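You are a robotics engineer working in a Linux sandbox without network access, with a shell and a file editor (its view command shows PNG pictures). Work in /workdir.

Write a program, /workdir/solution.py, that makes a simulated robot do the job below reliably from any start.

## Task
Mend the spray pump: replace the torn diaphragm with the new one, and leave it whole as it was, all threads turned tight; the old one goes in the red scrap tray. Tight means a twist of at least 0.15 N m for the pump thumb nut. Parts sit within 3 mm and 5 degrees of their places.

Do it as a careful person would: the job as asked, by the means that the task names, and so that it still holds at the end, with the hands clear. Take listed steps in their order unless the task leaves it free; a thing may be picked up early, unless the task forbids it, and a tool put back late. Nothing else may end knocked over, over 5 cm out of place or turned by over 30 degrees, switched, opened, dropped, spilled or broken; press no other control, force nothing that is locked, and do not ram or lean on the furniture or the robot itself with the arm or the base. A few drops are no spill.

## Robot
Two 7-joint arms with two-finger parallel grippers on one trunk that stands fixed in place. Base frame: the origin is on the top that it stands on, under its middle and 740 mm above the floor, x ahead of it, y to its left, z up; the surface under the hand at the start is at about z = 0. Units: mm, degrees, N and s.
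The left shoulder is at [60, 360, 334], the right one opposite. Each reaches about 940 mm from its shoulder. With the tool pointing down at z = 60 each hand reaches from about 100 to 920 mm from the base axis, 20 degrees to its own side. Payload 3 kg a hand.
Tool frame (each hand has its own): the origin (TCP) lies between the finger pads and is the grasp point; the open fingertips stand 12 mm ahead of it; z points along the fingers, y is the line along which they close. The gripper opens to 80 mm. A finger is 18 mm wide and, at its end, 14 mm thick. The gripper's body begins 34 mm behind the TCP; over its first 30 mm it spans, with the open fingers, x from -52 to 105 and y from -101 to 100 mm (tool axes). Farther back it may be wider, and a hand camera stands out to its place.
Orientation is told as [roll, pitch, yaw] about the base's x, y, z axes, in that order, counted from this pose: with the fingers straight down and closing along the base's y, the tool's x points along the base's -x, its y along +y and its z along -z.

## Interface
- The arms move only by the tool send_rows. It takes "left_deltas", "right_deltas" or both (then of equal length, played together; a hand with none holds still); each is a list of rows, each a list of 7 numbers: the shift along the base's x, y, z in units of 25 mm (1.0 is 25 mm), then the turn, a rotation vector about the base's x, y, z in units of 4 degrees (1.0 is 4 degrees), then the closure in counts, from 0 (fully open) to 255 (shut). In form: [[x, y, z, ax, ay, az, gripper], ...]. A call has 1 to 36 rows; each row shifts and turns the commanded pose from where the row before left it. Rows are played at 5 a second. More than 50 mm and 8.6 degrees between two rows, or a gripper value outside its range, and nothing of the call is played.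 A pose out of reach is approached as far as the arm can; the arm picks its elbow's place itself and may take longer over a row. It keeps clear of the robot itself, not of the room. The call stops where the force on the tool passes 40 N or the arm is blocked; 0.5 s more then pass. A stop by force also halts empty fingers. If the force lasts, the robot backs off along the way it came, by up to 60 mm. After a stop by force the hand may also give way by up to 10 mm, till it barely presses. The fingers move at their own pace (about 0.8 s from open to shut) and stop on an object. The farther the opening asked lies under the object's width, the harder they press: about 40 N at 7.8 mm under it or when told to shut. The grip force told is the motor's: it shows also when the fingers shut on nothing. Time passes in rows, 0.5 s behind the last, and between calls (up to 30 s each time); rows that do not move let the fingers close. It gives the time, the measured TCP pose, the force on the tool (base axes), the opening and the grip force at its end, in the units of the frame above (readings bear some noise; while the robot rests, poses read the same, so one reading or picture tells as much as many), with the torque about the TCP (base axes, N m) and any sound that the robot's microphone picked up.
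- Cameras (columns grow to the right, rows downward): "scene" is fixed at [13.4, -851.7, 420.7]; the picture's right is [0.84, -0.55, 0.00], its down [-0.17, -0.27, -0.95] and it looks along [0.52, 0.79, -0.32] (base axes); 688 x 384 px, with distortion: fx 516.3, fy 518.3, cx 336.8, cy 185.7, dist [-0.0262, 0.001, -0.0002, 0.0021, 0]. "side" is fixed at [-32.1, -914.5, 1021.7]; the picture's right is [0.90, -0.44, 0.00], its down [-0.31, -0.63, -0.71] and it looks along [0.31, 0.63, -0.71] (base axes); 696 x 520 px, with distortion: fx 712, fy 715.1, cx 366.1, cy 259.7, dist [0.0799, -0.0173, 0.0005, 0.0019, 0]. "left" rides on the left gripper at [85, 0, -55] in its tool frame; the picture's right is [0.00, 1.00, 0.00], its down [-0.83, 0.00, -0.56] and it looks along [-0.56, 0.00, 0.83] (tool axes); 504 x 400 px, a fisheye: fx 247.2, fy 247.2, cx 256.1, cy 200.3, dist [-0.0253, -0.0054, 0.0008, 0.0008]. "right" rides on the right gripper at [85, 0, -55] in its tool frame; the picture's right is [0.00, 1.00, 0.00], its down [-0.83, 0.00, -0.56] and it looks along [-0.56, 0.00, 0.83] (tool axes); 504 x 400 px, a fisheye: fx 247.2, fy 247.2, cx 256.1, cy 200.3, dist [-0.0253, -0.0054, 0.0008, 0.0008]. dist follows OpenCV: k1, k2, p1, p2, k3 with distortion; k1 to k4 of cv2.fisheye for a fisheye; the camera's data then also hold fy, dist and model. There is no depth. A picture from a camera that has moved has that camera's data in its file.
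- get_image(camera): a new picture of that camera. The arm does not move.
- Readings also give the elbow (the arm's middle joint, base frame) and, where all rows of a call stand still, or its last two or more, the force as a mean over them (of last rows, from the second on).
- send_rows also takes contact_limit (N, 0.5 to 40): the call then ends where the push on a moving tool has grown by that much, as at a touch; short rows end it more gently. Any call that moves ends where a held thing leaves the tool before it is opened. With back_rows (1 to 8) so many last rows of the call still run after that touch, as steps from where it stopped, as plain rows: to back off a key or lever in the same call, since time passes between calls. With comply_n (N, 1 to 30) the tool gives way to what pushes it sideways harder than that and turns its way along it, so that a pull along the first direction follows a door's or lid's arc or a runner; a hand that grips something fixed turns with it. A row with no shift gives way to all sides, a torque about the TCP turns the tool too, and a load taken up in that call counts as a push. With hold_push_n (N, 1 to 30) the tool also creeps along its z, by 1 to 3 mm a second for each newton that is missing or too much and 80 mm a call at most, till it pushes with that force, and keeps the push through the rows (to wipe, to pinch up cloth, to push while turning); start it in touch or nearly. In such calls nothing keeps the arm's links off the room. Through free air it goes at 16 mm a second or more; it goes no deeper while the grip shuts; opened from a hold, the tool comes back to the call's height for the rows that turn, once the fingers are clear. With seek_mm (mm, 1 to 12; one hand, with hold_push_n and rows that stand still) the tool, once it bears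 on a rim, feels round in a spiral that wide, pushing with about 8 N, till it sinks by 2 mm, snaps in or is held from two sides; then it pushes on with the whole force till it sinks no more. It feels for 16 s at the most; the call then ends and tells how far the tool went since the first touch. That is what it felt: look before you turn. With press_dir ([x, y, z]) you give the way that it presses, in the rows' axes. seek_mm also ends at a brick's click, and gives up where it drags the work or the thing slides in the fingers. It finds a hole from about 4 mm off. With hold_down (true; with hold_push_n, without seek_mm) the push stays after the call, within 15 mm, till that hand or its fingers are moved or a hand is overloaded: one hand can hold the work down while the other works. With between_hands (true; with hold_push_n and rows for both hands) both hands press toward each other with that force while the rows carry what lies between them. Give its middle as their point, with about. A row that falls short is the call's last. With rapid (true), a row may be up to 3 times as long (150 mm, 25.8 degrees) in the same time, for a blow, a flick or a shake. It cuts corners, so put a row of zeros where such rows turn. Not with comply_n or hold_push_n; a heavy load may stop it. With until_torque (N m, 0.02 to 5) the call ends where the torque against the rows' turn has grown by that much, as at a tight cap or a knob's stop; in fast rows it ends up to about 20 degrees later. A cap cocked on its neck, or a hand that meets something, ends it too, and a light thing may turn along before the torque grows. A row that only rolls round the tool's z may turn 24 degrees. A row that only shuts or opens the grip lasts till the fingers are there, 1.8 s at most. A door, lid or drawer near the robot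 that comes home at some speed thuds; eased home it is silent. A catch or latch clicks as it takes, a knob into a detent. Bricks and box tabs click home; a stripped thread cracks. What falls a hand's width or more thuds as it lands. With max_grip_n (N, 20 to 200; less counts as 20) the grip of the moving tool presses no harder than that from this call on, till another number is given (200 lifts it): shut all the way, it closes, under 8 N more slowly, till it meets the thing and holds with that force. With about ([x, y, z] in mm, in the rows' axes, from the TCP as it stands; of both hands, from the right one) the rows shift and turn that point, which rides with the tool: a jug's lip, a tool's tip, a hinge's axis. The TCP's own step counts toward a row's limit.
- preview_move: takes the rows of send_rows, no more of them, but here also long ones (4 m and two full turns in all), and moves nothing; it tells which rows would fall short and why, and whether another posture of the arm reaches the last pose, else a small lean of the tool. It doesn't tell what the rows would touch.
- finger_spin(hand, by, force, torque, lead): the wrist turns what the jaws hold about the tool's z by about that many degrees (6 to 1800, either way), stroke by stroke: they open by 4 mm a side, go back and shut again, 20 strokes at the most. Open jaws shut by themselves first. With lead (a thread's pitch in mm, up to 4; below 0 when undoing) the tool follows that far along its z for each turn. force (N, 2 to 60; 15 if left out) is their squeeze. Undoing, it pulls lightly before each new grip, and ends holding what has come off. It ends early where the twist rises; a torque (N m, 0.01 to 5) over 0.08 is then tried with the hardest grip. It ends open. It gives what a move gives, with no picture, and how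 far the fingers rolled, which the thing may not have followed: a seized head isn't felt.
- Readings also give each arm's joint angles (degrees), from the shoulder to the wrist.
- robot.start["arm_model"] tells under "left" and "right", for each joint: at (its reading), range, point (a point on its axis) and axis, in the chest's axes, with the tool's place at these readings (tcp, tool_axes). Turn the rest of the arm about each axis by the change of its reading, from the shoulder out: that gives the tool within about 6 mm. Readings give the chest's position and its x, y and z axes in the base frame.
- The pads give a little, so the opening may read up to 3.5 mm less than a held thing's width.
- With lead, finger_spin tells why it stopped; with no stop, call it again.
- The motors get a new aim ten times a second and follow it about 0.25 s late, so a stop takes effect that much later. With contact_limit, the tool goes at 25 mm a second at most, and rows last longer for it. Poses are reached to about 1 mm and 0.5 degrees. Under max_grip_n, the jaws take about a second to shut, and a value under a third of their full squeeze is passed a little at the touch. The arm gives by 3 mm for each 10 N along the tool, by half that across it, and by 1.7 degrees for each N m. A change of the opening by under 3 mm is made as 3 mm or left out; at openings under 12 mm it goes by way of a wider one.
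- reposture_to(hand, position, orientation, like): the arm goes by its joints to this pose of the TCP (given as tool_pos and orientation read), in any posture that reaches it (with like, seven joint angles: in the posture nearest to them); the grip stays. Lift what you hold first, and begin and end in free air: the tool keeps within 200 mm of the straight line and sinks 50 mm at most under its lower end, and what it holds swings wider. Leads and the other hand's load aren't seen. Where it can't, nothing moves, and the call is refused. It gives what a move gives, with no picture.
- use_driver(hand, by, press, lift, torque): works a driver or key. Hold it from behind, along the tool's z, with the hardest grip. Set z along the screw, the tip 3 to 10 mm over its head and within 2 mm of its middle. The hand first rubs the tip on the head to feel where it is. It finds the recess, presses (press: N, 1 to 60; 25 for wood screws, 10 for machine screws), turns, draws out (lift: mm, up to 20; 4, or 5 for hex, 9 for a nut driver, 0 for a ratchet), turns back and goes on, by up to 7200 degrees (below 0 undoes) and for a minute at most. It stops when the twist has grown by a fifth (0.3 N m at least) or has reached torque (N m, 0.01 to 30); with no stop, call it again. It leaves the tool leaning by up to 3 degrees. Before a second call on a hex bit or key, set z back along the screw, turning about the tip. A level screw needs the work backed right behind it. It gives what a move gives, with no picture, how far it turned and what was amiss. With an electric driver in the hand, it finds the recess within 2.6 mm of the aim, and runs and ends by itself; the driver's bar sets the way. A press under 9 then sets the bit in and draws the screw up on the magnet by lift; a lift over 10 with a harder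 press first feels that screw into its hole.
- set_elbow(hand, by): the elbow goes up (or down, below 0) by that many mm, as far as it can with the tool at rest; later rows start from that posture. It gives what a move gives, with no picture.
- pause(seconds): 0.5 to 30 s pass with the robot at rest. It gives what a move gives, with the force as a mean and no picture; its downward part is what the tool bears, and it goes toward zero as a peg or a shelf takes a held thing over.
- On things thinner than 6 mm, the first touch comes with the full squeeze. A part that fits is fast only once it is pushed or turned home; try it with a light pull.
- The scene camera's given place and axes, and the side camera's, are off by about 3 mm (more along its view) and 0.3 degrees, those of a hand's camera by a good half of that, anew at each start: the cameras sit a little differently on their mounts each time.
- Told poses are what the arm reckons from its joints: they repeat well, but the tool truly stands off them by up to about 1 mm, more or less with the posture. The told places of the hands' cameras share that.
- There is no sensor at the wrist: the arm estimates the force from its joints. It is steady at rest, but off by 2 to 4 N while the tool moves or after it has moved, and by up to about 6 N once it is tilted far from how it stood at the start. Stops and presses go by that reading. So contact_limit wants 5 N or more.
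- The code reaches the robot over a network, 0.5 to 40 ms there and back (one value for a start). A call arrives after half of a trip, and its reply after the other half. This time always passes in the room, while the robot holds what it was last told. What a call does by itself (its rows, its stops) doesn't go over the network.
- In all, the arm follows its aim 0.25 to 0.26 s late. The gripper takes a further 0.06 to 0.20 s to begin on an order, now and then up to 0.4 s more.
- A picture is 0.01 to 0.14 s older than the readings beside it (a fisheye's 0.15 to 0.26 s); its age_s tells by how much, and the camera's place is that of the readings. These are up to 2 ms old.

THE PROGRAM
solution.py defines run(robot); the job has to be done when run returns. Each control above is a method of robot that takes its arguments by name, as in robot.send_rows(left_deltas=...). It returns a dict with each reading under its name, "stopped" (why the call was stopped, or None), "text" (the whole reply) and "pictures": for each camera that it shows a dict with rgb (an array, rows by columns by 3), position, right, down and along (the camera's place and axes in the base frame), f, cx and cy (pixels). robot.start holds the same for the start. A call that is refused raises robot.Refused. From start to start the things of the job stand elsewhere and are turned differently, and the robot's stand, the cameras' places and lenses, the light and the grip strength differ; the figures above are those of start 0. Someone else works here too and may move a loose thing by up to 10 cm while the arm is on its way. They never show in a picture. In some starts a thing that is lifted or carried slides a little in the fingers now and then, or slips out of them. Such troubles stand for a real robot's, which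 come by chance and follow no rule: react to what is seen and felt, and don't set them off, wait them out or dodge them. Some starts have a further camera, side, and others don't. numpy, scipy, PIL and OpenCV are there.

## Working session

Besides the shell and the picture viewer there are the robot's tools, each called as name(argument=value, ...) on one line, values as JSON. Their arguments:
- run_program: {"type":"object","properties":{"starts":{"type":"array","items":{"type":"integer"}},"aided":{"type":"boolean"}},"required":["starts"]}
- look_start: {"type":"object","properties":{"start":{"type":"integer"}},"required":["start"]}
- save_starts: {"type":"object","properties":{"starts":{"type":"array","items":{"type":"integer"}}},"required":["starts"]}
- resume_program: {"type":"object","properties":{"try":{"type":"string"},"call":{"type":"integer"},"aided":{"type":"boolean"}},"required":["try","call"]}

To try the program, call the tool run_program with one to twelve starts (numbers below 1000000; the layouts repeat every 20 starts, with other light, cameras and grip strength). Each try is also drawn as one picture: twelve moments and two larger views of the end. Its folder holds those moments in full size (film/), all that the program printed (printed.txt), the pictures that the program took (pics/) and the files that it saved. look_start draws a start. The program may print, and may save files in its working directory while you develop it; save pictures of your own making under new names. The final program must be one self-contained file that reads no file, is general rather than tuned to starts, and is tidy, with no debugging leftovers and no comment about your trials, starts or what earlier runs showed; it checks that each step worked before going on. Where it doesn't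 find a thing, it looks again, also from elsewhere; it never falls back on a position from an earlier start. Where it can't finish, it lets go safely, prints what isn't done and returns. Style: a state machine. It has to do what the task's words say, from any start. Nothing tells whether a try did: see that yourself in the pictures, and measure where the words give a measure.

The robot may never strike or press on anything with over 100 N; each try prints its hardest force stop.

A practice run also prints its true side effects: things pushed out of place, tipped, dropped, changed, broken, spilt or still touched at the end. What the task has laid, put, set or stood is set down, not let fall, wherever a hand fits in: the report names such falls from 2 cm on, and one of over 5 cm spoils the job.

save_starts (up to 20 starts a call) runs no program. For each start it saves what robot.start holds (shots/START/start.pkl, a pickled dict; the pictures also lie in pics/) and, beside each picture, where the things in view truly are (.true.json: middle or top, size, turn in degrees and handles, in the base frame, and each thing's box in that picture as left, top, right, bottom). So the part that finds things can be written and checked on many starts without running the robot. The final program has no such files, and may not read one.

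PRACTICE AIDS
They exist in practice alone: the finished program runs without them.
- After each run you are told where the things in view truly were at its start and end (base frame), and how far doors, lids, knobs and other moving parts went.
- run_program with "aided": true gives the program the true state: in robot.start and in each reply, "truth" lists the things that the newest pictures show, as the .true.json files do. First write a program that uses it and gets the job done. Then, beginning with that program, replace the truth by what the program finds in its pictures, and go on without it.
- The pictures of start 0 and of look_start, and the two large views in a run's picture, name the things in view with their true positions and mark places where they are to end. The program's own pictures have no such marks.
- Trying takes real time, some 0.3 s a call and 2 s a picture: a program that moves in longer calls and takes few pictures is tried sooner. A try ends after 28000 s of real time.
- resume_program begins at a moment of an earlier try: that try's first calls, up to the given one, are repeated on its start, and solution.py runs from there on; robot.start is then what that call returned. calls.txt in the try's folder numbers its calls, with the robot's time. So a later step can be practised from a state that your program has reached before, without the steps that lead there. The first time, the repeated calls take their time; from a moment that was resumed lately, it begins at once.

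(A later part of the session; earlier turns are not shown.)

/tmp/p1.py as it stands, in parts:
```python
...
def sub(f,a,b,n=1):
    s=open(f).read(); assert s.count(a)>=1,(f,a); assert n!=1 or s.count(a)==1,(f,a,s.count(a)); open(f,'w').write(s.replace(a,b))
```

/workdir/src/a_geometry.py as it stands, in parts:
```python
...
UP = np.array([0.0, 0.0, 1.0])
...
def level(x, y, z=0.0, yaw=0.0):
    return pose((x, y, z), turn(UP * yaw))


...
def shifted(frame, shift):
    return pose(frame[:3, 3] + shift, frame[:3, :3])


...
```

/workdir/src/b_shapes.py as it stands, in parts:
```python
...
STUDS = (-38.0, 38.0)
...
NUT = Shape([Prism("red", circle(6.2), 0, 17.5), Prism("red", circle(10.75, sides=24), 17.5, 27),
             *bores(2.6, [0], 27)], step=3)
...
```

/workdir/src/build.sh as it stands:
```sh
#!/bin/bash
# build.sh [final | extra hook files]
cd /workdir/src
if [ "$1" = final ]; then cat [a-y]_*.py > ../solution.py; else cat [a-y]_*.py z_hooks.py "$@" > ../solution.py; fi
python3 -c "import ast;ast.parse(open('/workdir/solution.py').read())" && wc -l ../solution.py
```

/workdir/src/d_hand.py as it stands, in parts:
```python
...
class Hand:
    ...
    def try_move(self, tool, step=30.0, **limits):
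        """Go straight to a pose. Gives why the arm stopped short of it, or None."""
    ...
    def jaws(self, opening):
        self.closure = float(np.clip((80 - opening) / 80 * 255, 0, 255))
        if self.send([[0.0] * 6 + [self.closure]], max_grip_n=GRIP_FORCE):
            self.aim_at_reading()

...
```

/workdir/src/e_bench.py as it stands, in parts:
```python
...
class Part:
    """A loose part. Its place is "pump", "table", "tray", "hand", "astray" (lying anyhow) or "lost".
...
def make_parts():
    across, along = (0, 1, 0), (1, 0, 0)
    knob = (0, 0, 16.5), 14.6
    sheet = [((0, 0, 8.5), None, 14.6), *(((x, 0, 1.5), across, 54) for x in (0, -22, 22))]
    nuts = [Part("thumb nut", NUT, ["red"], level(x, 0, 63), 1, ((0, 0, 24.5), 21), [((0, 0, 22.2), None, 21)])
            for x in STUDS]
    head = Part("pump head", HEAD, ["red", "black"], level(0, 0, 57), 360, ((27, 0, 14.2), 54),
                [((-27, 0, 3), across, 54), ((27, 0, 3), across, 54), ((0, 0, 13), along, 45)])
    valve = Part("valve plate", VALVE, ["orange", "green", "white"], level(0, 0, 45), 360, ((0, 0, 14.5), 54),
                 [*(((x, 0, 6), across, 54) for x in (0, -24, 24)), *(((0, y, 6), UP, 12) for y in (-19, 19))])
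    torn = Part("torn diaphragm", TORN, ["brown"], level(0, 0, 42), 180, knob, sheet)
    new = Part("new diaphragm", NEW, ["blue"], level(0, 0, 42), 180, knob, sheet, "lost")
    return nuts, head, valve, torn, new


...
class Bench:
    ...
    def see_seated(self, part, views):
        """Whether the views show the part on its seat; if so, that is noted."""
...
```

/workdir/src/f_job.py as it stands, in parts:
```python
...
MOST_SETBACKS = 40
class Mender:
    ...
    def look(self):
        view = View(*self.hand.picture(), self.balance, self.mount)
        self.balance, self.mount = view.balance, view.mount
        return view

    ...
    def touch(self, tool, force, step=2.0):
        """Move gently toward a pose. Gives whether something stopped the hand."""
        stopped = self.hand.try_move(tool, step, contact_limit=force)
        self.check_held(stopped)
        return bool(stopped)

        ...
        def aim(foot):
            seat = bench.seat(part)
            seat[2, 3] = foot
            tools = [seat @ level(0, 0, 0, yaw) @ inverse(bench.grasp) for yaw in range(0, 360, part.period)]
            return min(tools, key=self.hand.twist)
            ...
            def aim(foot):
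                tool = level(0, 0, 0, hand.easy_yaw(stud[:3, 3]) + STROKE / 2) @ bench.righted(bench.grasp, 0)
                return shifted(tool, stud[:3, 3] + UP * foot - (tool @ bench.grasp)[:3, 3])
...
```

```bash
cd /workdir/src; cat f_job.py; cat z_hooks.py; cat x_drop.txt; cat ../sumlog.sh
```

```text
# ---------------------------------------------------------------------------- the job

LOOKOUTS = [(330, 60, 0), (330, -200, 0), (400, 260, -45), (300, -60, -150), (380, -280, -100), (330, 100, -120)]
NUT_GRIP_HEIGHT = 91.5
STROKE = 240
THREAD_STROKES = 8
TIGHT_TORQUES = (0.3, 0.3, 0.3, 0.25, 0.25, 0.2)
FACET_STEP = 17  # the nut has facets, and the pads slip on its corners: each new try grips elsewhere
MOST_SETBACKS = 40


class Mender:
    """The state machine. Each state is a method that gives the next state, or None at the end."""

    def __init__(self, robot):
        self.robot = robot
        self.hand = Hand(robot, "left")
        self.bench = Bench(self.hand)
        self.balance = self.mount = self.part = None
        self.width, self.setbacks = 0.0, 0
        self.calibrated = self.stuck = False

    def run(self):
        state = self.make_room
        while state:
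            try:
                state = state()
            except (Setback, self.robot.Refused) as trouble:
                print(f"{state.__name__}, {self.part.name if self.part else 'pump'}: {trouble}")
                self.setbacks += 1
                state = self.regroup if self.setbacks < MOST_SETBACKS else self.give_up

    # ------------------------------------------------------------------ small steps

    def look(self):
        view = View(*self.hand.picture(), self.balance, self.mount)
        self.balance, self.mount = view.balance, view.mount
        return view

    def look_from(self, tools):
        views = []
        for tool in tools:
            self.go(tool)
            views.append(self.look())
        return views

    def check_held(self, stopped=None):
        bench = self.bench
        if bench.held and (self.hand.opening < self.width - 6 or "left the tool" in (stopped or "")):
            part = bench.held
            part.pose, part.place, bench.held = self.hand.measured @ bench.grasp, "lost", None
            raise Setback("it slipped out of the fingers")

    def touch(self, tool, force, step=2.0):
        """Move gently toward a pose. Gives whether something stopped the hand."""
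        stopped = self.hand.try_move(tool, step, contact_limit=force)
        self.check_held(stopped)
        return bool(stopped)

    def go(self, goal):
        for tool in self.bench.route(goal):
            stopped = self.hand.try_move(tool, 20 if self.bench.held else 35)
            self.check_held(stopped)
            if stopped:
                raise Setback("the arm stopped: " + stopped)

    def close_in(self, tool):
        if self.touch(tool, 9, 5) and np.linalg.norm(self.hand.measured[:3, 3] - tool[:3, 3]) > 2:
            raise Setback("the fingers met something on the way in")

    def shut_on(self, part, width):
        self.hand.jaws(0)
        if abs(self.hand.opening - width) > 5:
            raise Setback(f"the jaws shut to {self.hand.opening:.0f} mm instead of {width:.0f} mm")
        self.width = width

    def take(self, part):
        """Count the part between the shut jaws as held, lift it free and see how it sits."""
        bench, hand = self.bench, self.hand
        bench.held, bench.grasp, part.place = part, inverse(hand.measured) @ part.pose, "hand"
        lowest = part.shape.lowest(part.pose)
        rise = STUD_TOP + 6 - lowest if gap(part.pose, bench.pump) < 60 else 25
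        if self.touch(shifted(hand.tool, UP * max(rise, 5)), 18, 5):
            raise Setback("it catches on something")
        self.study_grasp()

    def study_grasp(self):
        """Measure how the held part sits in the fingers. Gives whether the picture was clear."""
        bench, view = self.bench, self.look()
        self.check_held()
        shape = bench.held.shape
        pitched = [nudged(view.tool, np.array([0, 0, 0, 0, pitch, 0]), UP * 3) @ bench.grasp
                   for pitch in (0, -6, 6, -15, 15, -30, 30, -45, 45)]
        spread = np.array([3, 0, 3, 0, 6, 8 * (bench.held.period == 180)])
        matched = Matcher(shape, [view]).climb(np.array(pitched), spread, view.tool[:3, :3], rivals=3)
        frame, agreeing = best_fit(shape, [*pitched, *matched], [view], GRIPPED, view.tool)
        if agreeing > 0.45:
            bench.grasp = inverse(view.tool) @ frame
        return agreeing > 0.6

    def pick(self, part):
        """Take a part in its usual grip, or in any if it has to be moved first. Gives whether it is the usual one."""
        bench, hand = self.bench, self.hand
        for attempt in range(5):
            tool, width = bench.usual_grip(part) if part.place != "astray" else None, part.width
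            usual = tool is not None
            if not usual:
                tool, width = bench.any_grip(part)
            if tool is None:
                self.push_clear(part)
                raise Setback("there was no way to take hold of it")
            above = backed(tool, 60)
            if attempt and np.abs(apply(above - hand.tool, PALM.corners)).max() < 15:
                break
            hand.jaws(wide(width))
            self.go(above)
            views = [self.look()]
            if not (bench.see_seated(part, views) if part.place == "pump" else bench.see_unmoved(part, views)
                    or part.place == "table" and bench.see_level(part, views)):
                raise Setback("it is not where it was")
        hand.jaws(wide(width))
        self.go(above)
        self.close_in(tool)
        if part.place == "table":
            before = part.pose
            if not bench.see_unmoved(part, [self.look()]) or gap(before, part.pose) > 3:
                raise Setback("it was moved as the hand came")
        self.shut_on(part, width)
        self.take(part)
        return usual

    def push_clear(self, part):
        start, end = self.bench.shove(part)
        if start is not None:
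            self.hand.jaws(0)
            self.go(shifted(start, UP * 40))
            self.close_in(start)
            self.touch(end, 10, 4)
            pushed = self.hand.measured[:3, 3] - start[:3, 3]
            part.pose = shifted(part.pose, pushed)
            self.touch(shifted(self.hand.tool, UP * 40 - 8 * unit(pushed)), 20, 5)

    def let_go(self, place):
        bench, hand = self.bench, self.hand
        part = bench.held
        part.pose, part.place, bench.held = hand.measured @ bench.grasp, place, None
        hand.jaws(wide(self.width))
        self.touch(backed(hand.tool, 60), 20, 5)

    def lay(self, plan, above):
        """Carry the held part to where plan says, and lower it until it bears on what is below."""
        tool = None
        for attempt in range(4):
            tool = plan(wide(self.width), tool)
            if tool is None:
                raise Setback("there is no room to set it down")
            if attempt and np.abs(apply(shifted(tool, UP * above) - self.hand.tool, PALM.corners)).max() < 25:
                break
            self.go(shifted(tool, UP * above))
            self.study_grasp()
        self.go(shifted(tool, UP * above))
        self.touch(shifted(tool, -UP * 4), 6)
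        return self.hand.measured[2, 3] - tool[2, 3]

    def park(self):
        """Set the held part down on the table, and see that it stays there."""
        bench, part = self.bench, self.bench.held
        self.lay(bench.parking, 20)
        upright = tilt(self.hand.measured @ bench.grasp) < 15
        self.let_go("table" if upright else "lost")
        if upright and not bench.see_unmoved(part, [self.look()]):
            part.place = "lost"

    def see_tray(self):
        bench, view = self.bench, self.look()
        hidden = [(bench.held.shape, view.tool @ bench.grasp)] if bench.held else []
        frame, agreeing = fit_edges(TRAY, bench.tray, [view], LEVEL, blockers=hidden)
        if agreeing < 0.4:
            self.go(shifted(self.hand.tool, UP * 130))
            view = self.look()
            frame, agreeing = find_level(Matcher(TRAY, [view]), ["red"])
            if agreeing < 0.3:
                raise Setback("the tray is not to be seen")
        bench.tray = level(*frame[:2, 3], 0, heading(frame[:3, 0]))

    def thread_on(self, aim):
        """Lower the held part over the studs; aim gives the hand's pose for a height of the part's foot."""
        bench, hand = self.bench, self.hand
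        part, top = bench.held, bench.pump[2, 3] + STUD_TOP
        bottom = top - 6 if part in bench.nuts else bench.seat(part)[2, 3]
        for shift in ((0, 0, 0), (0, 0, 0), (1.2, 0, 0), (-1.2, 0, 0), (0, 1.2, 0), (0, -1.2, 0)):
            self.go(aim(top + 6))
            if not self.study_grasp() or angle_between(bench.grasp[:3, 2], -UP) > 8:
                raise Setback("it sits badly in the fingers")
            self.go(shifted(aim(top + 6), shift))
            for force in (6, 12, 20):
                self.touch(shifted(aim(bottom - 2.5), shift), force)
                foot = (hand.measured @ bench.grasp)[2, 3]
                if foot < bottom + (3.5 if part in bench.nuts else 2):
                    return
                if foot > top - 4:
                    break
            self.touch(shifted(hand.tool, UP * (top + 6 - foot)), 25, 5)
        raise Setback("it does not go onto the studs")

    def at_stud(self, nut, roll, lift=0.0):
        """The hand's pose on a nut's stud, with the wrist rolled from the middle of its range."""
        place = apply(self.bench.pump, (nut.seat[0, 3], 0, NUT_GRIP_HEIGHT + lift))
        return tool_pose(place, self.hand.easy_yaw(place) + roll)

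    def reach_nut(self, nut, roll):
        self.hand.jaws(32)
        self.go(self.at_stud(nut, roll, 45))
        if not self.bench.see_seated(nut, [self.look()]):
            raise Setback("it is not on its stud")
        self.close_in(self.at_stud(nut, roll))

    def leave_nut(self, nut):
        self.hand.move(backed(self.hand.tool, 45), 15)
        if not self.bench.see_seated(nut, [self.look()]):
            raise Setback("it is no longer on its stud")

    def search_round(self, spot, count):
        """Look round a spot for the part, and at the parts there that it may have hit. Gives whether it is seen."""
        bench, part = self.bench, self.part
        part.place = "lost"
        views = self.look_from(bench.viewpoints(spot[:3, 3], (150, 130, 180)[self.setbacks % 3], count))
        if not views:
            return False
        for other in bench.parts:
            if other.place == "table" and gap(other.pose, spot) < 130 and not bench.see_unmoved(other, views):
                other.place = "lost"
        return bench.see_anyhow(part, views)

    # ------------------------------------------------------------------ states

    def make_room(self):
        """Lift both hands over everything, and put the right one out of the way."""
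        other = Hand(self.robot, "right")
        other.move(shifted(other.tool, UP * max(0, 420 - other.aim[2])))
        other.move(tool_pose((380, -680, 420), -45))
        self.hand.move(shifted(self.hand.tool, UP * max(0, 380 - self.hand.aim[2])))
        self.hand.move(tool_pose((330, 60, 380), 0))
        return self.survey

    def survey(self):
        """Look over the table, from more and more places, till the pump, the tray and the new diaphragm are found."""
        bench, views = self.bench, []
        bench.pump = None
        for x, y, yaw in LOOKOUTS:
            self.hand.move(tool_pose((x, y, 320), yaw))
            views.append(self.look())
            if len(views) < 2:
                continue
            stands = [level(x, y, 0, heading((x, y)) - 90 + skew)
                      for x in range(350, 900, 25) for y in range(-600, 601, 50) for skew in range(-45, 46, 15)]
            leaflet, agreeing = find_level(Matcher(LEAFLET, views), ["paper"], frames=stands)
            bench.leaflet = leaflet if agreeing > 0.25 else None
            known = bench.things()
            pump, pump_agreeing = find_level(Matcher(PUMP, views, known), ["red"])
            tray, tray_agreeing = find_level(Matcher(TRAY, views, known), ["red"])
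            if pump_agreeing > 0.55 and tray_agreeing > 0.3 and bench.see_level(bench.new, views):
                bench.pump, bench.tray = pump, tray
                for part in bench.parts[:-1]:
                    part.pose = bench.seat(part)
                return self.calibrate
        print("The pump, the tray or the new diaphragm is not to be seen.")
        return self.give_up

    def calibrate(self):
        """Look at the pump from several sides, to learn its exact place and the camera's seat on the hand."""
        bench = self.bench
        views = self.look_from(bench.viewpoints(bench.pump[:3, 3], 140, 5))
        if len(views) < 3:
            raise Setback("too few places to see it from")
        pump, _ = fit_edges(PUMP, bench.pump, views, LEVEL)
        pump, agreeing = fit_edges(PUMP, level(*pump[:2, 3], 0, heading(pump[:3, 0])), views, (5, 5, 0.01, 0.2, 0.2, 3),
                                   mount_spread=(3, 3, 4, 0.3, 0.3, 0.3))
        if agreeing < 0.6:
            raise Setback("its pictures do not agree")
        self.mount, self.calibrated = views[0].mount, True
        bench.pump = level(*apply(pump, UP * 70) - UP * 70, heading(pump[:3, 0]))
        for part in bench.parts[:-1]:
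            part.pose = bench.seat(part)
        return self.choose

    def choose(self):
        """Pick the next step from where the parts are."""
        bench = self.bench
        stack = [*bench.nuts, bench.head, bench.valve]
        astray = sorted((part for part in bench.parts if part.place == "astray"),
                        key=lambda part: -apply(part.pose, part.shape.middle)[2])
        lost = [part for part in bench.parts if part.place == "lost"]
        steps = [(part, self.find) for part in lost if not part.sought]
        steps += [(part, self.discard if part is bench.torn else self.set_aside) for part in astray]
        steps += [(part, self.find) for part in lost[self.setbacks % max(len(lost), 1):]]
        if bench.torn.place == "pump":
            steps += [(part, self.unscrew if part in bench.nuts else self.set_aside)
                      for part in stack if part.place == "pump"]
        steps += [(bench.torn, self.discard)] * (bench.torn.place != "tray")
        steps += [(part, self.fit) for part in (bench.new, bench.valve, bench.head) if part.place != "pump"]
        steps += [(nut, self.screw_on) for nut in bench.nuts if nut.place != "pump" or nut.strokes < THREAD_STROKES]
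        steps += [(nut, self.tighten) for nut in sorted(bench.nuts, key=lambda nut: nut.proofs) if nut.proofs < 3]
        self.part, state = steps[0] if steps else (None, self.inspect)
        return state

    def unscrew(self):
        """Undo a nut stroke by stroke till a light pull lifts it, and stand it on the table."""
        nut, hand = self.part, self.hand
        self.reach_nut(nut, -STROKE / 2)
        for _ in range(2 * THREAD_STROKES):
            self.shut_on(nut, nut.width)
            hand.move(self.at_stud(nut, STROKE / 2, 0.5))
            nut.strokes -= 1
            if nut.strokes < -THREAD_STROKES:
                free = not self.touch(self.at_stud(nut, STROKE / 2, 10), 7)
                if free:
                    nut.pose = shifted(self.bench.seat(nut), UP * 14.5)
                    self.take(nut)
                    self.park()
                    return self.choose
                hand.move(self.at_stud(nut, STROKE / 2, 0.5))
            hand.jaws(32)
            hand.move(self.at_stud(nut, -STROKE / 2))
        raise Setback("it does not come off")

    def set_aside(self):
        """Put a part on the table: off the pump, or from wherever it fell."""
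        self.pick(self.part)
        self.park()
        return self.choose

    def discard(self):
        """Lay the torn diaphragm in the tray."""
        bench, part = self.bench, self.part
        self.pick(part)
        if angle_between(bench.grasp[:3, 2], -UP) > 35:
            self.park()
            return self.choose
        tool = bench.tray_spot(wide(self.width))
        if tool is not None:
            self.go(shifted(tool, UP * 35))
            self.see_tray()
        self.lay(bench.tray_spot, 35)
        self.let_go("tray")
        part.pose = level(*part.pose[:2, 3], TRAY_FLOOR, heading(part.pose[:3, 0]))
        view = self.look()
        frame, agreeing = fit_edges(TRAY, bench.tray, [view], LEVEL)
        if agreeing > 0.3:
            bench.tray = frame
        if not (agreeing > 0.3 and bench.see_unmoved(part, [view]) and bench.in_tray(part)):
            raise Setback("it does not lie in the tray")
        return self.choose

    def fit(self):
        """Put a plate or the new diaphragm on the studs."""
        bench, part = self.bench, self.part
        if not self.pick(part):
            self.park()
            return self.choose

        def aim(foot):
            seat = bench.seat(part)
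            seat[2, 3] = foot
            tools = [seat @ level(0, 0, 0, yaw) @ inverse(bench.grasp) for yaw in range(0, 360, part.period)]
            return min(tools, key=self.hand.twist)
        self.thread_on(aim)
        self.let_go("pump")
        if not bench.see_seated(part, [self.look()]):
            raise Setback("it does not sit on its seat")
        return self.choose

    def screw_on(self):
        """Set a nut on its stud and run it most of the way down."""
        bench, hand, nut = self.bench, self.hand, self.part
        nut.strokes = max(nut.strokes, 0)
        if nut.place == "pump":
            self.reach_nut(nut, STROKE / 2)
        elif not self.pick(nut):
            self.park()
            return self.choose
        else:
            nut.strokes = nut.proofs = 0
            stud = level(*bench.seat(nut)[:2, 3])

            def aim(foot):
                tool = level(0, 0, 0, hand.easy_yaw(stud[:3, 3]) + STROKE / 2) @ bench.righted(bench.grasp, 0)
                return shifted(tool, stud[:3, 3] + UP * foot - (tool @ bench.grasp)[:3, 3])
            self.thread_on(aim)
            start = hand.tool
            if fingers(21).lowest(start) > bench.seat(bench.head)[2, 3] + 21.5:
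                for angle in np.linspace(0, STROKE, 5)[1:]:
                    hand.move(stud @ level(0, 0, -0.9 * angle / STROKE, -angle) @ inverse(stud) @ start)
                nut.strokes = 1
            nut.pose, nut.place, bench.held = shifted(bench.seat(nut), UP * 5), "pump", None
            hand.jaws(32)
            hand.move(self.at_stud(nut, hand.aim[6] - hand.easy_yaw(stud[:3, 3]), 0.5))
        while nut.strokes < THREAD_STROKES:
            hand.move(self.at_stud(nut, STROKE / 2, 0.5))
            self.shut_on(nut, nut.width)
            hand.move(self.at_stud(nut, -STROKE / 2, -0.1))
            nut.strokes += 1
            hand.jaws(32)
        self.leave_nut(nut)
        return self.choose

    def tighten(self):
        """Turn a nut till the twist has risen. It counts as proved once that happens again at once, or twice more."""
        nut, hand = self.part, self.hand
        self.reach_nut(nut, STROKE / 2)
        for attempt, torque in enumerate(TIGHT_TORQUES):
            rolled, stopped = hand.spin(by=90 if nut.proofs else 420, force=30, torque=torque)
            roll = STROKE / 2 - FACET_STEP * (attempt + 1)
            hand.move(tool_pose(hand.aim[:3], hand.easy_yaw(hand.aim) + roll, hand.aim[3:6]))
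            hand.move(self.at_stud(nut, roll))
            if "twist" in stopped or "too hard" in stopped:
                self.leave_nut(nut)
                if (inverse(self.bench.seat(nut)) @ nut.pose)[2, 3] > 2.5:
                    break
                nut.proofs += 2 if rolled < 40 else 1
                return self.choose
        raise Setback("it does not turn tight on its seat")

    def inspect(self):
        """See from two sides that the pump is whole, and take the hand away."""
        bench = self.bench
        views = self.look_from(bench.viewpoints(bench.pump[:3, 3], 140, 2))
        for self.part in (bench.head, *bench.nuts):
            if not bench.see_seated(self.part, views):
                raise Setback("it is not in its place")
        self.go(tool_pose(bench.pump[:3, 3] + UP * 300, self.hand.easy_yaw(bench.pump[:3, 3])))
        print("The pump is mended and the torn diaphragm lies in the tray.")
        return None

    def find(self):
        """Look for a lost part round where it last was, then over the whole table."""
        bench, part = self.bench, self.part
        self.hand.jaws(80)
        last, part.sought = part.pose, True
        found = self.search_round(last, 3)
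        if not found or gap(part.pose, last) > 70:
            lookouts = (tool_pose((x, y, 320), yaw) for x, y, yaw in LOOKOUTS)
            found = (found or bench.see_anyhow(part, self.look_from(lookouts))) and self.search_round(part.pose, 5)
        if not found:
            part.pose = last
            raise Setback("it is not to be seen")
        part.sought = False
        return self.choose

    def regroup(self):
        """After a setback: put down what is held, back away, and doubt where the part is."""
        bench, hand = self.bench, self.hand
        if bench.held and self.stuck:
            self.let_go("lost")
        elif bench.held:
            self.stuck = True
            if self.touch(shifted(hand.tool, UP * 40), 18, 5):
                self.let_go("lost")
            else:
                self.park()
        else:
            hand.jaws(min(80, max(hand.opening + 10, wide(self.width))))
            hand.try_move(shifted(hand.tool, UP * max(0, 130 - hand.aim[2])), 5, contact_limit=20)
            if self.part:
                self.part.place = "lost"
        self.stuck = False
        return self.choose if self.calibrated else self.survey

    def give_up(self):
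        """Let go, lift the hand clear and tell what is left to do."""
        bench, hand = self.bench, self.hand
        try:
            if bench.held:
                self.touch(shifted(hand.tool, -UP * hand.aim[2]), 6, 5)
        except Setback as trouble:
            print(trouble)
        hand.jaws(min(80, hand.opening + 14))
        hand.try_move(shifted(hand.tool, UP * max(0, 250 - hand.aim[2])), 10, contact_limit=20)
        left = ["the torn diaphragm is not in the tray"] * (bench.torn.place != "tray")
        left += [f"the {part.name} is not on the pump" for part in bench.parts
                 if part is not bench.torn and part.place != "pump"]
        left += ["a thumb nut has not been turned tight" for nut in bench.nuts if not nut.proofs]
        print("Not done: " + "; ".join(left or ["the last check of the pump failed"]) + ".")
        return None


def run(robot):
    Mender(robot).run()


# ======== development hooks (not part of the final program)
import pickle, time
np.set_printoptions(precision=1, suppress=True, linewidth=220)
LOG = open('log.txt', 'w')
DEV = dict(n=0, state='', m=None, carry=0)
def log(*a):
    print('%7.1f' % DEV['m'].hand.reading['t'], *a, file=LOG, flush=True)
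_print = print
def six(T): return np.r_[T[:3, 3], Rotation.from_matrix(T[:3, :3]).as_rotvec(degrees=True)]
def brief(T): return 'None' if T is None else '%s yaw %.1f tilt %.1f' % (T[:3, 3], heading(T[:3, 0]), tilt(T))
def hook(cls, name, after=None, before=None):
    f = getattr(cls, name)
    def g(self, *a, **k):
        if before: before(self, *a, **k)
        r = f(self, *a, **k)
        if after: after(r, self, *a, **k)
        return r
    g.__name__ = name
    setattr(cls, name, g)
def _init(r, m, robot): DEV['m'] = m
hook(Mender, '__init__', _init)
for _n in 'survey calibrate unscrew set_aside discard fit screw_on tighten inspect find regroup give_up'.split():
    def _b(m, n=_n):
        DEV['state'] = n
        e = __import__('sys').exc_info()[1]
        log('==', n, m.part.name if m.part else '', m.part.place if m.part else '')
    hook(Mender, _n, before=_b)
def _si(r, e, *a):
    if DEV['m']: log('!! SETBACK', *a)
class Setback(Exception):
    def __init__(self, *a):
        super().__init__(*a); _si(None, self, *a)
def _look(v, m):
    DEV['n'] += 1
    b = m.bench
    pickle.dump(dict(pic=v.lens, tool=v.tool, opening=m.hand.opening, balance=v.balance, mount=v.mount, pump=b.pump, tray=b.tray, leaflet=b.leaflet,
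                     parts=[(p.place, p.pose) for p in b.parts], grasp=b.grasp, held=b.parts.index(b.held) if b.held else None, truth=m.hand.reading.get('truth')),
                open('%03d_%s.pkl' % (DEV['n'], DEV['state']), 'wb'))
hook(Mender, 'look', _look)
_fe = fit_edges
def fit_edges(*a, **k):
    r = _fe(*a, **k); DEV['ag'] = r[1]; return r
_bf = best_fit
def best_fit(*a, **k):
    r = _bf(*a, **k); DEV['ag'] = r[1]; DEV['fit'] = r[0]; return r
for _n in 'see_seated see_unmoved see_level see_anyhow'.split():
    hook(Bench, _n, lambda r, b, p, v, n=_n: log('  #%d' % DEV['n'], n, p.name, bool(r), 'ag %.2f' % DEV.get('ag', -1), p.place,
         brief(p.pose) if n != 'see_seated' else six(inverse(b.seat(p)) @ DEV['fit'])))
hook(Mender, 'study_grasp', lambda r, m: log('  #%d grasp' % DEV['n'], r, 'ag %.2f' % DEV['ag'], m.bench.grasp[:3, 3], 'up', m.bench.grasp[:3, 2] * 57.3, 'yaw %.1f' % heading(-m.bench.grasp[:3, 0]), 'op', m.hand.opening))
hook(Mender, 'survey', lambda r, m: log('  pump', brief(m.bench.pump), 'tray', brief(m.bench.tray), 'leaf', brief(m.bench.leaflet)))
hook(Mender, 'calibrate', lambda r, m: log('  pump', brief(m.bench.pump), 'ag %.2f' % DEV['ag'], 'mount', m.mount[:3, 3]))
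hook(Mender, 'touch', lambda r, m, tool, force, step=2: log('  touch', force, r, m.hand.measured[:3, 3], 'short %.1f' % np.linalg.norm(m.hand.measured[:3, 3] - tool[:3, 3]), 'F', m.hand.reading['left_ft_force']))
hook(Mender, 'see_tray', lambda r, m: log('  #%d tray' % DEV['n'], brief(m.bench.tray), 'ag %.2f' % DEV['ag']))
hook(Hand, 'spin', lambda r, h, **k: log('  spin', r))
hook(Hand, 'send', lambda r, h, *a, **k: r and 'as much as was asked' not in r and log('  !! stop', r[:150], h.measured[:3, 3]))
hook(Bench, 'any_grip', lambda r, b, p: log('  any_grip', None if r[0] is None else (b.hand.numbers(r[0]), r[1], 'slant', b.set_down(p, inverse(r[0]) @ p.pose, wide(r[1]))[1])))
hook(Bench, 'parking', lambda r, b, *o: log('  parking', None if r is None else b.hand.numbers(r)))
hook(Bench, 'tray_spot', lambda r, b, *o: log('  tray_spot', None if r is None else b.hand.numbers(r)))
def truths(m, name=None):
    tr = m.hand.reading.get('truth') or []
    return [(t['name'][-9:], t.get('centre'), t.get('yaw'), t.get('tilt')) for t in tr if name is None or name in t['name']]
def _nuts(r, h, **k):
    log('  grip', h.reading['left_grip_force'], 'nuts', [t['yaw'] for t in (h.robot.get_image(camera='left').get('truth') or []) if 'nut' in t['name']])
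hook(Hand, 'spin', _nuts)
hook(Mender, 'shut_on', lambda r, m, p, w: DEV.get('g') or log('  grip force', m.hand.reading['left_grip_force']) or DEV.update(g=1))
# injected drops (testing only)
import random as _r
_send = Hand.send
DROP = dict(n=0, rng=None)
def _dsend(self, rows, **limits):
    m = DEV['m']
    if DROP['rng'] is None: DROP['rng'] = _r.Random(str(self.robot.start['left_tool_pos']) + 'SALT')
    rng = DROP['rng']
    moving = len(rows) >= 2 and sum(np.linalg.norm(r[:3]) for r in rows) > 0.6
    down = sum(r[2] for r in rows) < -0.1
    if m and m.bench.held and moving and not down and DROP['n'] < 6 and rng.random() < (0.1 if limits else 0.22 if abs(sum(r[2] for r in rows)) < 0.3 else 0.08):
        DROP['n'] += 1
        k = rng.randrange(len(rows))
        loose = float(np.clip((80 - m.width - 14) / 80 * 255, 0, 255))
        rest = [r[:6] + [loose] for r in rows[k:k + 3]]
        _send(self, rows[:k] + rest + [[0.0] * 6 + [loose]] * 3)
        _send(self, [[0.0] * 6 + [loose]] * 2)
        log('!! INJECT drop of', m.bench.held.name, self.measured[:3, 3])
        return 'the held thing left the tool'
    return _send(self, rows, **limits)
Hand.send = _dsend
def _truth(r, m):
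    tr = m.robot.get_image(camera='scene').get('truth') or []
    key = m.part.name.split()[0] if 'nut' not in m.part.name else 'nut'
    key = 'head' if 'head' in m.part.name else key
    log('  !! truth', [(t.get('centre'), t.get('yaw'), t.get('tilt')) for t in tr if key in t['name']], '| seen', apply(m.part.pose, m.part.shape.middle), m.part.place)
hook(Mender, 'search_round', lambda r, m, *a: _truth(r, m))
hook(Bench, 'shove', lambda r, b, p: log('  !! shove', None if r[0] is None else (b.hand.numbers(r[0]), r[1][:3, 3])))
#!/bin/bash
for d in /workdir/runs/$1_start*; do echo "--- $(basename $d)"; grep -h "!!\|any_grip\|see_anyhow\|grip force\|grasp False" $d/log.txt | cut -c1-${2:-150} | head -${3:-14}; grep -h "spin" $d/log.txt | sed 's/.*spin (\([0-9]*\).0, .\(.\{0,14\}\).*/\1 \2/; s/the twist at t//' | tr '\n' ','; echo; done
```

```bash
cd /workdir/src; cat /tmp/p1.py; cat > /tmp/e7.py <<'EOF'
exec(open('/tmp/p1.py').read())
sub('f_job.py', '''            except (Setback, self.robot.Refused) as trouble:
                print(f"{state.__name__}, {self.part.name if self.part else 'pump'}: {trouble}")
                self.setbacks += 1
                state = self.regroup if self.setbacks < MOST_SETBACKS else self.give_up
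''', '''            except Exception as trouble:  # a setback, a refused call, or a picture that nothing can be made of
                print(f"{state.__name__}, {self.part.name if self.part else 'pump'}: {trouble}")
                self.setbacks += 1
                if state == self.give_up:
                    break
                state = self.regroup if self.setbacks < MOST_SETBACKS else self.give_up
''')
sub('f_job.py', '''        bench, hand = self.bench, self.hand
        try:
            if bench.held:
                self.touch(shifted(hand.tool, -UP * hand.aim[2]), 6, 5)
        except Setback as trouble:
            print(trouble)
        hand.jaws(min(80, hand.opening + 14))
        hand.try_move(shifted(hand.tool, UP * max(0, 250 - hand.aim[2])), 10, contact_limit=20)
        left = ["the torn diaphragm is not in the tray"] * (bench.torn.place != "tray")
        left += [f"the {part.name} is not on the pump" for part in bench.parts
                 if part is not bench.torn and part.place != "pump"]
        left += ["a thumb nut has not been turned tight" for nut in bench.nuts if not nut.proofs]
        print("Not done: " + "; ".join(left or ["the last check of the pump failed"]) + ".")
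        return None
''', '''        bench, hand = self.bench, self.hand
        left = ["the torn diaphragm is not in the tray"] * (bench.torn.place != "tray")
        left += [f"the {part.name} is not on the pump" for part in bench.parts
                 if part is not bench.torn and part.place != "pump"]
        left += [f"the {nut.name} is not tight" for nut in bench.nuts if nut.strokes and not nut.proofs]
        print("Not done: " + "; ".join(left or ["the last check of the pump failed"]) + ".")
        if bench.held:
            hand.try_move(shifted(hand.tool, -UP * hand.aim[2]), 5, contact_limit=6)
        hand.jaws(min(80, hand.opening + 14))
        hand.try_move(shifted(hand.tool, UP * max(0, 250 - hand.aim[2])), 10, contact_limit=20)
        return None
''')
sub('e_bench.py', '''    nuts = [Part("thumb nut", NUT, ["red"], level(x, 0, 63), 1, ((0, 0, 24.5), 21), [((0, 0, 22.2), None, 21)])
            for x in STUDS]
''', '''    nuts = [Part(name, NUT, ["red"], level(x, 0, 63), 1, ((0, 0, 24.5), 21), [((0, 0, 22.2), None, 21)])
            for name, x in zip(("inlet thumb nut", "outlet thumb nut"), STUDS)]
''')
sub('f_job.py', '''        for self.part in (bench.head, *bench.nuts):
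            if not bench.see_seated(self.part, views):
''', '''        for self.part in (bench.head, *bench.nuts):
            if not bench.see_seated(self.part, views or [self.look()]):
''')
EOF
python3 /tmp/e7.py; sed -i "s/'SALT[0-9a-z]*'/'SALT2'/" x_drop.txt; ./build.sh x_drop.txt
```

```text
import re
def sub(f,a,b,n=1):
    s=open(f).read(); assert s.count(a)>=1,(f,a); assert n!=1 or s.count(a)==1,(f,a,s.count(a)); open(f,'w').write(s.replace(a,b))
1748 ../solution.py
```

run_program(starts=[15,17,19,38,20,21,23,24], aided=true)

```text
start 15: the program ran to its end; ended at 781 s after 525 calls; force stops 0; side effects: none; picture: runs/024_start15/film.png
truly, at the start (base frame, mm): new diaphragm middle [346.0, -269.0, 7.0], turned -128.0 degrees; valve plate middle [230.0, -100.0, 51.0], turned -90.0 degrees; pump head middle [236.0, -100.0, 67.0], turned -90.0 degrees; pump thumb nut middle [230.0, -62.0, 76.0], turned -90.0 degrees; pump thumb nut middle [230.0, -138.0, 76.0], turned -90.0 degrees; torn diaphragm middle [230.0, -100.0, 48.0], turned -90.0 degrees; red scrap tray top [250.0, 280.0, 4.0], turned -90.0 degrees; pump leaflet middle [539.0, -100.0, 133.0], turned -82.0 degrees
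truly, at the end (base frame, mm): new diaphragm middle [230.0, -101.0, 48.0], turned -90.0 degrees; valve plate middle [230.0, -101.0, 51.0], turned -90.0 degrees; pump head middle [237.0, -100.0, 67.0], turned -90.0 degrees; pump thumb nut middle [230.0, -62.0, 76.0], turned 177.0 degrees; pump thumb nut middle [230.0, -138.0, 76.0], turned 100.0 degrees; torn diaphragm middle [263.0, 279.0, 11.0], turned -87.0 degrees; red scrap tray top [251.0, 279.0, 4.0], turned -90.0 degrees; pump leaflet middle [539.0, -100.0, 133.0], turned -82.0 degrees
set_aside, pump head: it slipped out of the fingers
The pump is mended and the torn diaphragm lies in the tray.

start 17: the program ran to its end; ended at 1317 s after 1112 calls; force stops 0; side effects: none; picture: runs/024_start17/film.png
truly, at the start (base frame, mm): new diaphragm middle [287.0, -358.0, 7.0], turned 44.0 degrees; valve plate middle [330.0, -200.0, 51.0], turned -90.0 degrees; pump head middle [336.0, -200.0, 67.0], turned -90.0 degrees; pump thumb nut middle [330.0, -162.0, 76.0], turned -90.0 degrees; pump thumb nut middle [330.0, -238.0, 76.0], turned -90.0 degrees; torn diaphragm middle [330.0, -200.0, 48.0], turned -90.0 degrees; red scrap tray top [350.0, 180.0, 4.0], turned -90.0 degrees; pump leaflet middle [639.0, -113.0, 133.0], turned -90.0 degrees; scrap tray middle [350.0, 180.0, 11.0], turned -90.0 degrees
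truly, at the end (base frame, mm): new diaphragm middle [330.0, -200.0, 48.0], turned 90.0 degrees; valve plate middle [330.0, -201.0, 51.0], turned -90.0 degrees; pump head middle [337.0, -201.0, 67.0], turned -90.0 degrees; pump thumb nut middle [330.0, -162.0, 76.0], turned -122.0 degrees; pump thumb nut middle [330.0, -238.0, 76.0], turned -165.0 degrees; torn diaphragm middle [350.0, 179.0, 11.0], turned -90.0 degrees; red scrap tray top [350.0, 179.0, 4.0], turned -90.0 degrees; pump leaflet middle [639.0, -113.0, 133.0], turned -90.0 degrees
set_aside, valve plate: it slipped out of the fingers
discard, torn diaphragm: it slipped out of the fingers
discard, torn diaphragm: the jaws shut to 28 mm instead of 54 mm
discard, torn diaphragm: the jaws shut to 27 mm instead of 54 mm
discard, torn diaphragm: there was no way to take hold of it
fit, new diaphragm: it slipped out of the fingers
set_aside, new diaphragm: there was no way to take hold of it
fit, new diaphragm: it slipped out of the fingers
fit, new diaphragm: it was moved as the hand came
fit, new diaphragm: it was moved as the hand came
fit, new diaphragm: it was moved as the hand came
fit, new diaphragm: it was moved as the hand came
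fit, pump head: it slipped out of the fingers
screw_on, outlet thumb nut: it slipped out of the fingers
The pump is mended and the torn diaphragm lies in the tray.

start 19: the program ran to its end; ended at 1160 s after 1574 calls; force stops 0; side effects: none; picture: runs/024_start19/film.png
truly, at the start (base frame, mm): new diaphragm middle [430.0, -296.0, 7.0], turned -152.0 degrees; valve plate middle [280.0, -50.0, 51.0], turned -90.0 degrees; pump head middle [286.0, -50.0, 67.0], turned -90.0 degrees; pump thumb nut middle [280.0, -12.0, 76.0], turned -90.0 degrees; pump thumb nut middle [280.0, -88.0, 76.0], turned -90.0 degrees; torn diaphragm middle [280.0, -50.0, 48.0], turned -90.0 degrees; red scrap tray top [300.0, 330.0, 4.0], turned -90.0 degrees; pump leaflet middle [656.0, -10.0, 133.0], turned -91.0 degrees; scrap tray middle [300.0, 330.0, 11.0], turned -90.0 degrees
truly, at the end (base frame, mm): new diaphragm middle [280.0, -50.0, 48.0], turned -90.0 degrees; valve plate middle [281.0, -51.0, 51.0], turned -90.0 degrees; pump head middle [287.0, -51.0, 67.0], turned -90.0 degrees; pump thumb nut middle [280.0, -12.0, 77.0], turned -67.0 degrees; pump thumb nut middle [292.0, 72.0, 14.0], turned 26.0 degrees; torn diaphragm middle [314.0, 330.0, 11.0], turned -90.0 degrees; red scrap tray top [300.0, 330.0, 4.0], turned -90.0 degrees; scrap tray middle [300.0, 330.0, 11.0], turned -90.0 degrees; pump leaflet middle [656.0, -10.0, 133.0], turned -91.0 degrees
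unscrew, inlet thumb nut: it slipped out of the fingers
unscrew, outlet thumb nut: it slipped out of the fingers
set_aside, valve plate: it slipped out of the fingers
fit, valve plate: it slipped out of the fingers
screw_on, outlet thumb nut: it is not where it was
screw_on, outlet thumb nut: the arm stopped: out of reach
find, outlet thumb nut: the arm stopped: out of reach
screw_on, outlet thumb nut: the arm stopped: out of reach
find, outlet thumb nut: the arm stopped: out of reach
find, outlet thumb nut: the arm stopped: out of reach
screw_on, outlet thumb nut: the arm stopped: out of reach
find, outlet thumb nut: the arm stopped: out of reach
find, outlet thumb nut: the arm stopped: out of reach
screw_on, outlet thumb nut: the arm stopped: out of reach
find, outlet thumb nut: the arm stopped: out of reach
screw_on, outlet thumb nut: it slipped out of the fingers
screw_on, outlet thumb nut: the arm stopped: out of reach
find, outlet thumb nut: the arm stopped: out of reach
screw_on, outlet thumb nut: it slipped out of the fingers
find, outlet thumb nut: the arm stopped: out of reach
find, outlet thumb nut: the arm stopped: out of reach
find, outlet thumb nut: the arm stopped: out of reach
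screw_on, outlet thumb nut: the arm stopped: out of reach
find, outlet thumb nut: the arm stopped: out of reach
find, outlet thumb nut: the arm stopped: out of reach
screw_on, outlet thumb nut: the arm stopped: out of reach
find, outlet thumb nut: the arm stopped: out of reach
find, outlet thumb nut: the arm stopped: out of reach
screw_on, outlet thumb nut: the arm stopped: out of reach
find, outlet thumb nut: the arm stopped: out of reach
find, outlet thumb nut: the arm stopped: out of reach
screw_on, outlet thumb nut: the arm stopped: out of reach
find, outlet thumb nut: the arm stopped: out of reach
find, outlet thumb nut: the arm stopped: out of reach
screw_on, outlet thumb nut: the arm stopped: out of reach
find, outlet thumb nut: the arm stopped: out of reach
find, outlet thumb nut: the arm stopped: out of reach
screw_on, outlet thumb nut: the arm stopped: out of reach
find, outlet thumb nut: the arm stopped: out of reach
find, outlet thumb nut: the arm stopped: out of reach
Not done: the outlet thumb nut is not on the pump; the inlet thumb nut is not tight.

start 38: the program ran to its end; ended at 817 s after 552 calls; force stops 0; side effects: none; picture: runs/024_start38/film.png
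truly, at the start (base frame, mm): new diaphragm middle [294.0, -244.0, 7.0], turned -70.0 degrees; valve plate middle [230.0, -100.0, 51.0], turned -90.0 degrees; pump head middle [237.0, -100.0, 67.0], turned -90.0 degrees; pump thumb nut middle [230.0, -62.0, 76.0], turned -90.0 degrees; pump thumb nut middle [230.0, -138.0, 76.0], turned -90.0 degrees; torn diaphragm middle [230.0, -100.0, 48.0], turned -90.0 degrees; red scrap tray top [250.0, 280.0, 4.0], turned -90.0 degrees; pump leaflet middle [560.0, -155.0, 133.0], turned -75.0 degrees
truly, at the end (base frame, mm): new diaphragm middle [231.0, -100.0, 48.0], turned -90.0 degrees; valve plate middle [230.0, -101.0, 51.0], turned -90.0 degrees; pump head middle [236.0, -100.0, 67.0], turned -90.0 degrees; pump thumb nut middle [230.0, -62.0, 76.0], turned -154.0 degrees; pump thumb nut middle [230.0, -138.0, 76.0], turned 106.0 degrees; torn diaphragm middle [263.0, 279.0, 11.0], turned -89.0 degrees; red scrap tray top [251.0, 279.0, 4.0], turned -90.0 degrees; pump leaflet middle [560.0, -155.0, 133.0], turned -75.0 degrees
fit, new diaphragm: it slipped out of the fingers
The pump is mended and the torn diaphragm lies in the tray.

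start 20: the program ran to its end; ended at 1038 s after 811 calls; force stops 0; side effects: none; picture: runs/024_start20/film.png
truly, at the start (base frame, mm): new diaphragm middle [237.0, -223.0, 7.0], turned -100.0 degrees; valve plate middle [330.0, -100.0, 51.0], turned -90.0 degrees; pump head middle [337.0, -100.0, 67.0], turned -90.0 degrees; pump thumb nut middle [330.0, -62.0, 76.0], turned -90.0 degrees; pump thumb nut middle [330.0, -138.0, 76.0], turned -90.0 degrees; torn diaphragm middle [330.0, -100.0, 48.0], turned -90.0 degrees; red scrap tray top [350.0, 280.0, 4.0], turned -90.0 degrees; pump leaflet middle [670.0, -202.0, 133.0], turned -87.0 degrees; scrap tray middle [350.0, 280.0, 11.0], turned -90.0 degrees
truly, at the end (base frame, mm): new diaphragm middle [330.0, -101.0, 48.0], turned -90.0 degrees; valve plate middle [330.0, -101.0, 51.0], turned -90.0 degrees; pump head middle [336.0, -101.0, 67.0], turned -90.0 degrees; pump thumb nut middle [330.0, -62.0, 76.0], turned 43.0 degrees; pump thumb nut middle [330.0, -138.0, 76.0], turned 107.0 degrees; torn diaphragm middle [351.0, 280.0, 11.0], turned -90.0 degrees; red scrap tray top [350.0, 280.0, 4.0], turned -90.0 degrees; pump leaflet middle [670.0, -202.0, 133.0], turned -87.0 degrees
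discard, torn diaphragm: it slipped out of the fingers
screw_on, inlet thumb nut: it slipped out of the fingers
screw_on, inlet thumb nut: it slipped out of the fingers
screw_on, inlet thumb nut: it slipped out of the fingers
screw_on, inlet thumb nut: it slipped out of the fingers
screw_on, inlet thumb nut: it slipped out of the fingers
The pump is mended and the torn diaphragm lies in the tray.

start 21: the program ran to its end; ended at 1382 s after 1109 calls; force stops 0; side effects: none; picture: runs/024_start21/film.png
truly, at the start (base frame, mm): new diaphragm middle [283.0, -249.0, 7.0], turned -80.0 degrees; valve plate middle [330.0, -100.0, 51.0], turned -90.0 degrees; pump head middle [336.0, -100.0, 67.0], turned -90.0 degrees; pump thumb nut middle [330.0, -62.0, 76.0], turned -90.0 degrees; pump thumb nut middle [330.0, -138.0, 76.0], turned -90.0 degrees; torn diaphragm middle [330.0, -100.0, 48.0], turned -90.0 degrees; red scrap tray top [350.0, 280.0, 4.0], turned -90.0 degrees; pump leaflet middle [615.0, -119.0, 133.0], turned -103.0 degrees; scrap tray middle [350.0, 280.0, 11.0], turned -90.0 degrees
truly, at the end (base frame, mm): new diaphragm middle [330.0, -101.0, 48.0], turned -90.0 degrees; valve plate middle [330.0, -101.0, 51.0], turned -90.0 degrees; pump head middle [337.0, -100.0, 67.0], turned -90.0 degrees; pump thumb nut middle [330.0, -62.0, 76.0], turned -137.0 degrees; pump thumb nut middle [330.0, -138.0, 76.0], turned 30.0 degrees; torn diaphragm middle [350.0, 281.0, 11.0], turned -90.0 degrees; red scrap tray top [350.0, 280.0, 4.0], turned -90.0 degrees; pump leaflet middle [615.0, -119.0, 133.0], turned -103.0 degrees
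fit, new diaphragm: it slipped out of the fingers
screw_on, inlet thumb nut: it was moved as the hand came
screw_on, inlet thumb nut: it slipped out of the fingers
screw_on, outlet thumb nut: it slipped out of the fingers
set_aside, outlet thumb nut: it slipped out of the fingers
set_aside, outlet thumb nut: it slipped out of the fingers
set_aside, outlet thumb nut: it slipped out of the fingers
set_aside, outlet thumb nut: it slipped out of the fingers
set_aside, outlet thumb nut: there was no way to take hold of it
The pump is mended and the torn diaphragm lies in the tray.

start 23: the program ran to its end; ended at 1200 s after 1097 calls; force stops 0; side effects: none; picture: runs/024_start23/film.png
truly, at the start (base frame, mm): new diaphragm middle [250.0, -388.0, 7.0], turned 64.0 degrees; valve plate middle [230.0, -150.0, 51.0], turned -90.0 degrees; pump head middle [237.0, -150.0, 67.0], turned -90.0 degrees; pump thumb nut middle [230.0, -112.0, 76.0], turned -90.0 degrees; pump thumb nut middle [230.0, -188.0, 76.0], turned -90.0 degrees; torn diaphragm middle [230.0, -150.0, 48.0], turned -90.0 degrees; red scrap tray top [250.0, 230.0, 4.0], turned -90.0 degrees; pump leaflet middle [477.0, -38.0, 133.0], turned -95.0 degrees
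truly, at the end (base frame, mm): new diaphragm middle [266.0, -190.0, 41.0], turned 116.0 degrees; valve plate middle [350.0, -331.0, 6.0], turned -90.0 degrees; pump head middle [291.0, 15.0, 10.0], turned -90.0 degrees; pump thumb nut middle [155.0, -45.0, 14.0], turned -33.0 degrees; pump thumb nut middle [126.0, -150.0, 14.0], turned 115.0 degrees; torn diaphragm middle [266.0, 211.0, 11.0], turned -89.0 degrees; red scrap tray top [252.0, 229.0, 4.0], turned -90.0 degrees; pump leaflet middle [477.0, -38.0, 133.0], turned -95.0 degrees
set_aside, new diaphragm: there was no way to take hold of it
set_aside, new diaphragm: there was no way to take hold of it
set_aside, new diaphragm: there was no way to take hold of it
set_aside, new diaphragm: there was no way to take hold of it
set_aside, new diaphragm: there was no way to take hold of it
set_aside, new diaphragm: there was no way to take hold of it
set_aside, new diaphragm: there was no way to take hold of it
set_aside, new diaphragm: there was no way to take hold of it
set_aside, new diaphragm: there was no way to take hold of it
set_aside, new diaphragm: there was no way to take hold of it
set_aside, new diaphragm: there was no way to take hold of it
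set_aside, new diaphragm: there was no way to take hold of it
set_aside, new diaphragm: there was no way to take hold of it
set_aside, new diaphragm: there was no way to take hold of it
set_aside, new diaphragm: there was no way to take hold of it
set_aside, new diaphragm: there was no way to take hold of it
set_aside, new diaphragm: there was no way to take hold of it
set_aside, new diaphragm: there was no way to take hold of it
set_aside, new diaphragm: there was no way to take hold of it
set_aside, new diaphragm: there was no way to take hold of it
set_aside, new diaphragm: there was no way to take hold of it
set_aside, new diaphragm: there was no way to take hold of it
set_aside, new diaphragm: there was no way to take hold of it
set_aside, new diaphragm: there was no way to take hold of it
set_aside, new diaphragm: there was no way to take hold of it
set_aside, new diaphragm: there was no way to take hold of it
set_aside, new diaphragm: there was no way to take hold of it
set_aside, new diaphragm: there was no way to take hold of it
set_aside, new diaphragm: there was no way to take hold of it
set_aside, new diaphragm: there was no way to take hold of it
set_aside, new diaphragm: there was no way to take hold of it
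set_aside, new diaphragm: there was no way to take hold of it
set_aside, new diaphragm: there was no way to take hold of it
set_aside, new diaphragm: there was no way to take hold of it
set_aside, new diaphragm: there was no way to take hold of it
set_aside, new diaphragm: there was no way to take hold of it
Not done: the inlet thumb nut is not on the pump; the outlet thumb nut is not on the pump; the pump head is not on the pump; the valve plate is not on the pump; the new diaphragm is not on the pump; the inlet thumb nut is not tight; the outlet thumb nut is not tight.

start 24: the program ran to its end; ended at 821 s after 593 calls; force stops 0; side effects: none; picture: runs/024_start24/film.png
truly, at the start (base frame, mm): new diaphragm middle [317.0, -338.0, 7.0], turned 128.0 degrees; valve plate middle [280.0, -150.0, 51.0], turned -90.0 degrees; pump head middle [287.0, -150.0, 67.0], turned -90.0 degrees; pump thumb nut middle [280.0, -112.0, 76.0], turned -90.0 degrees; pump thumb nut middle [280.0, -188.0, 76.0], turned -90.0 degrees; torn diaphragm middle [280.0, -150.0, 48.0], turned -90.0 degrees; red scrap tray top [300.0, 230.0, 4.0], turned -90.0 degrees; pump leaflet middle [535.0, -222.0, 133.0], turned -88.0 degrees; scrap tray middle [300.0, 230.0, 11.0], turned -90.0 degrees
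truly, at the end (base frame, mm): new diaphragm middle [281.0, -150.0, 48.0], turned 90.0 degrees; valve plate middle [280.0, -151.0, 51.0], turned -90.0 degrees; pump head middle [287.0, -151.0, 67.0], turned -90.0 degrees; pump thumb nut middle [280.0, -112.0, 76.0], turned -7.0 degrees; pump thumb nut middle [280.0, -188.0, 76.0], turned 116.0 degrees; torn diaphragm middle [315.0, 230.0, 11.0], turned -90.0 degrees; red scrap tray top [300.0, 230.0, 4.0], turned -90.0 degrees; pump leaflet middle [535.0, -222.0, 133.0], turned -88.0 degrees
set_aside, valve plate: it slipped out of the fingers
discard, torn diaphragm: it slipped out of the fingers
The pump is mended and the torn diaphragm lies in the tray.
```

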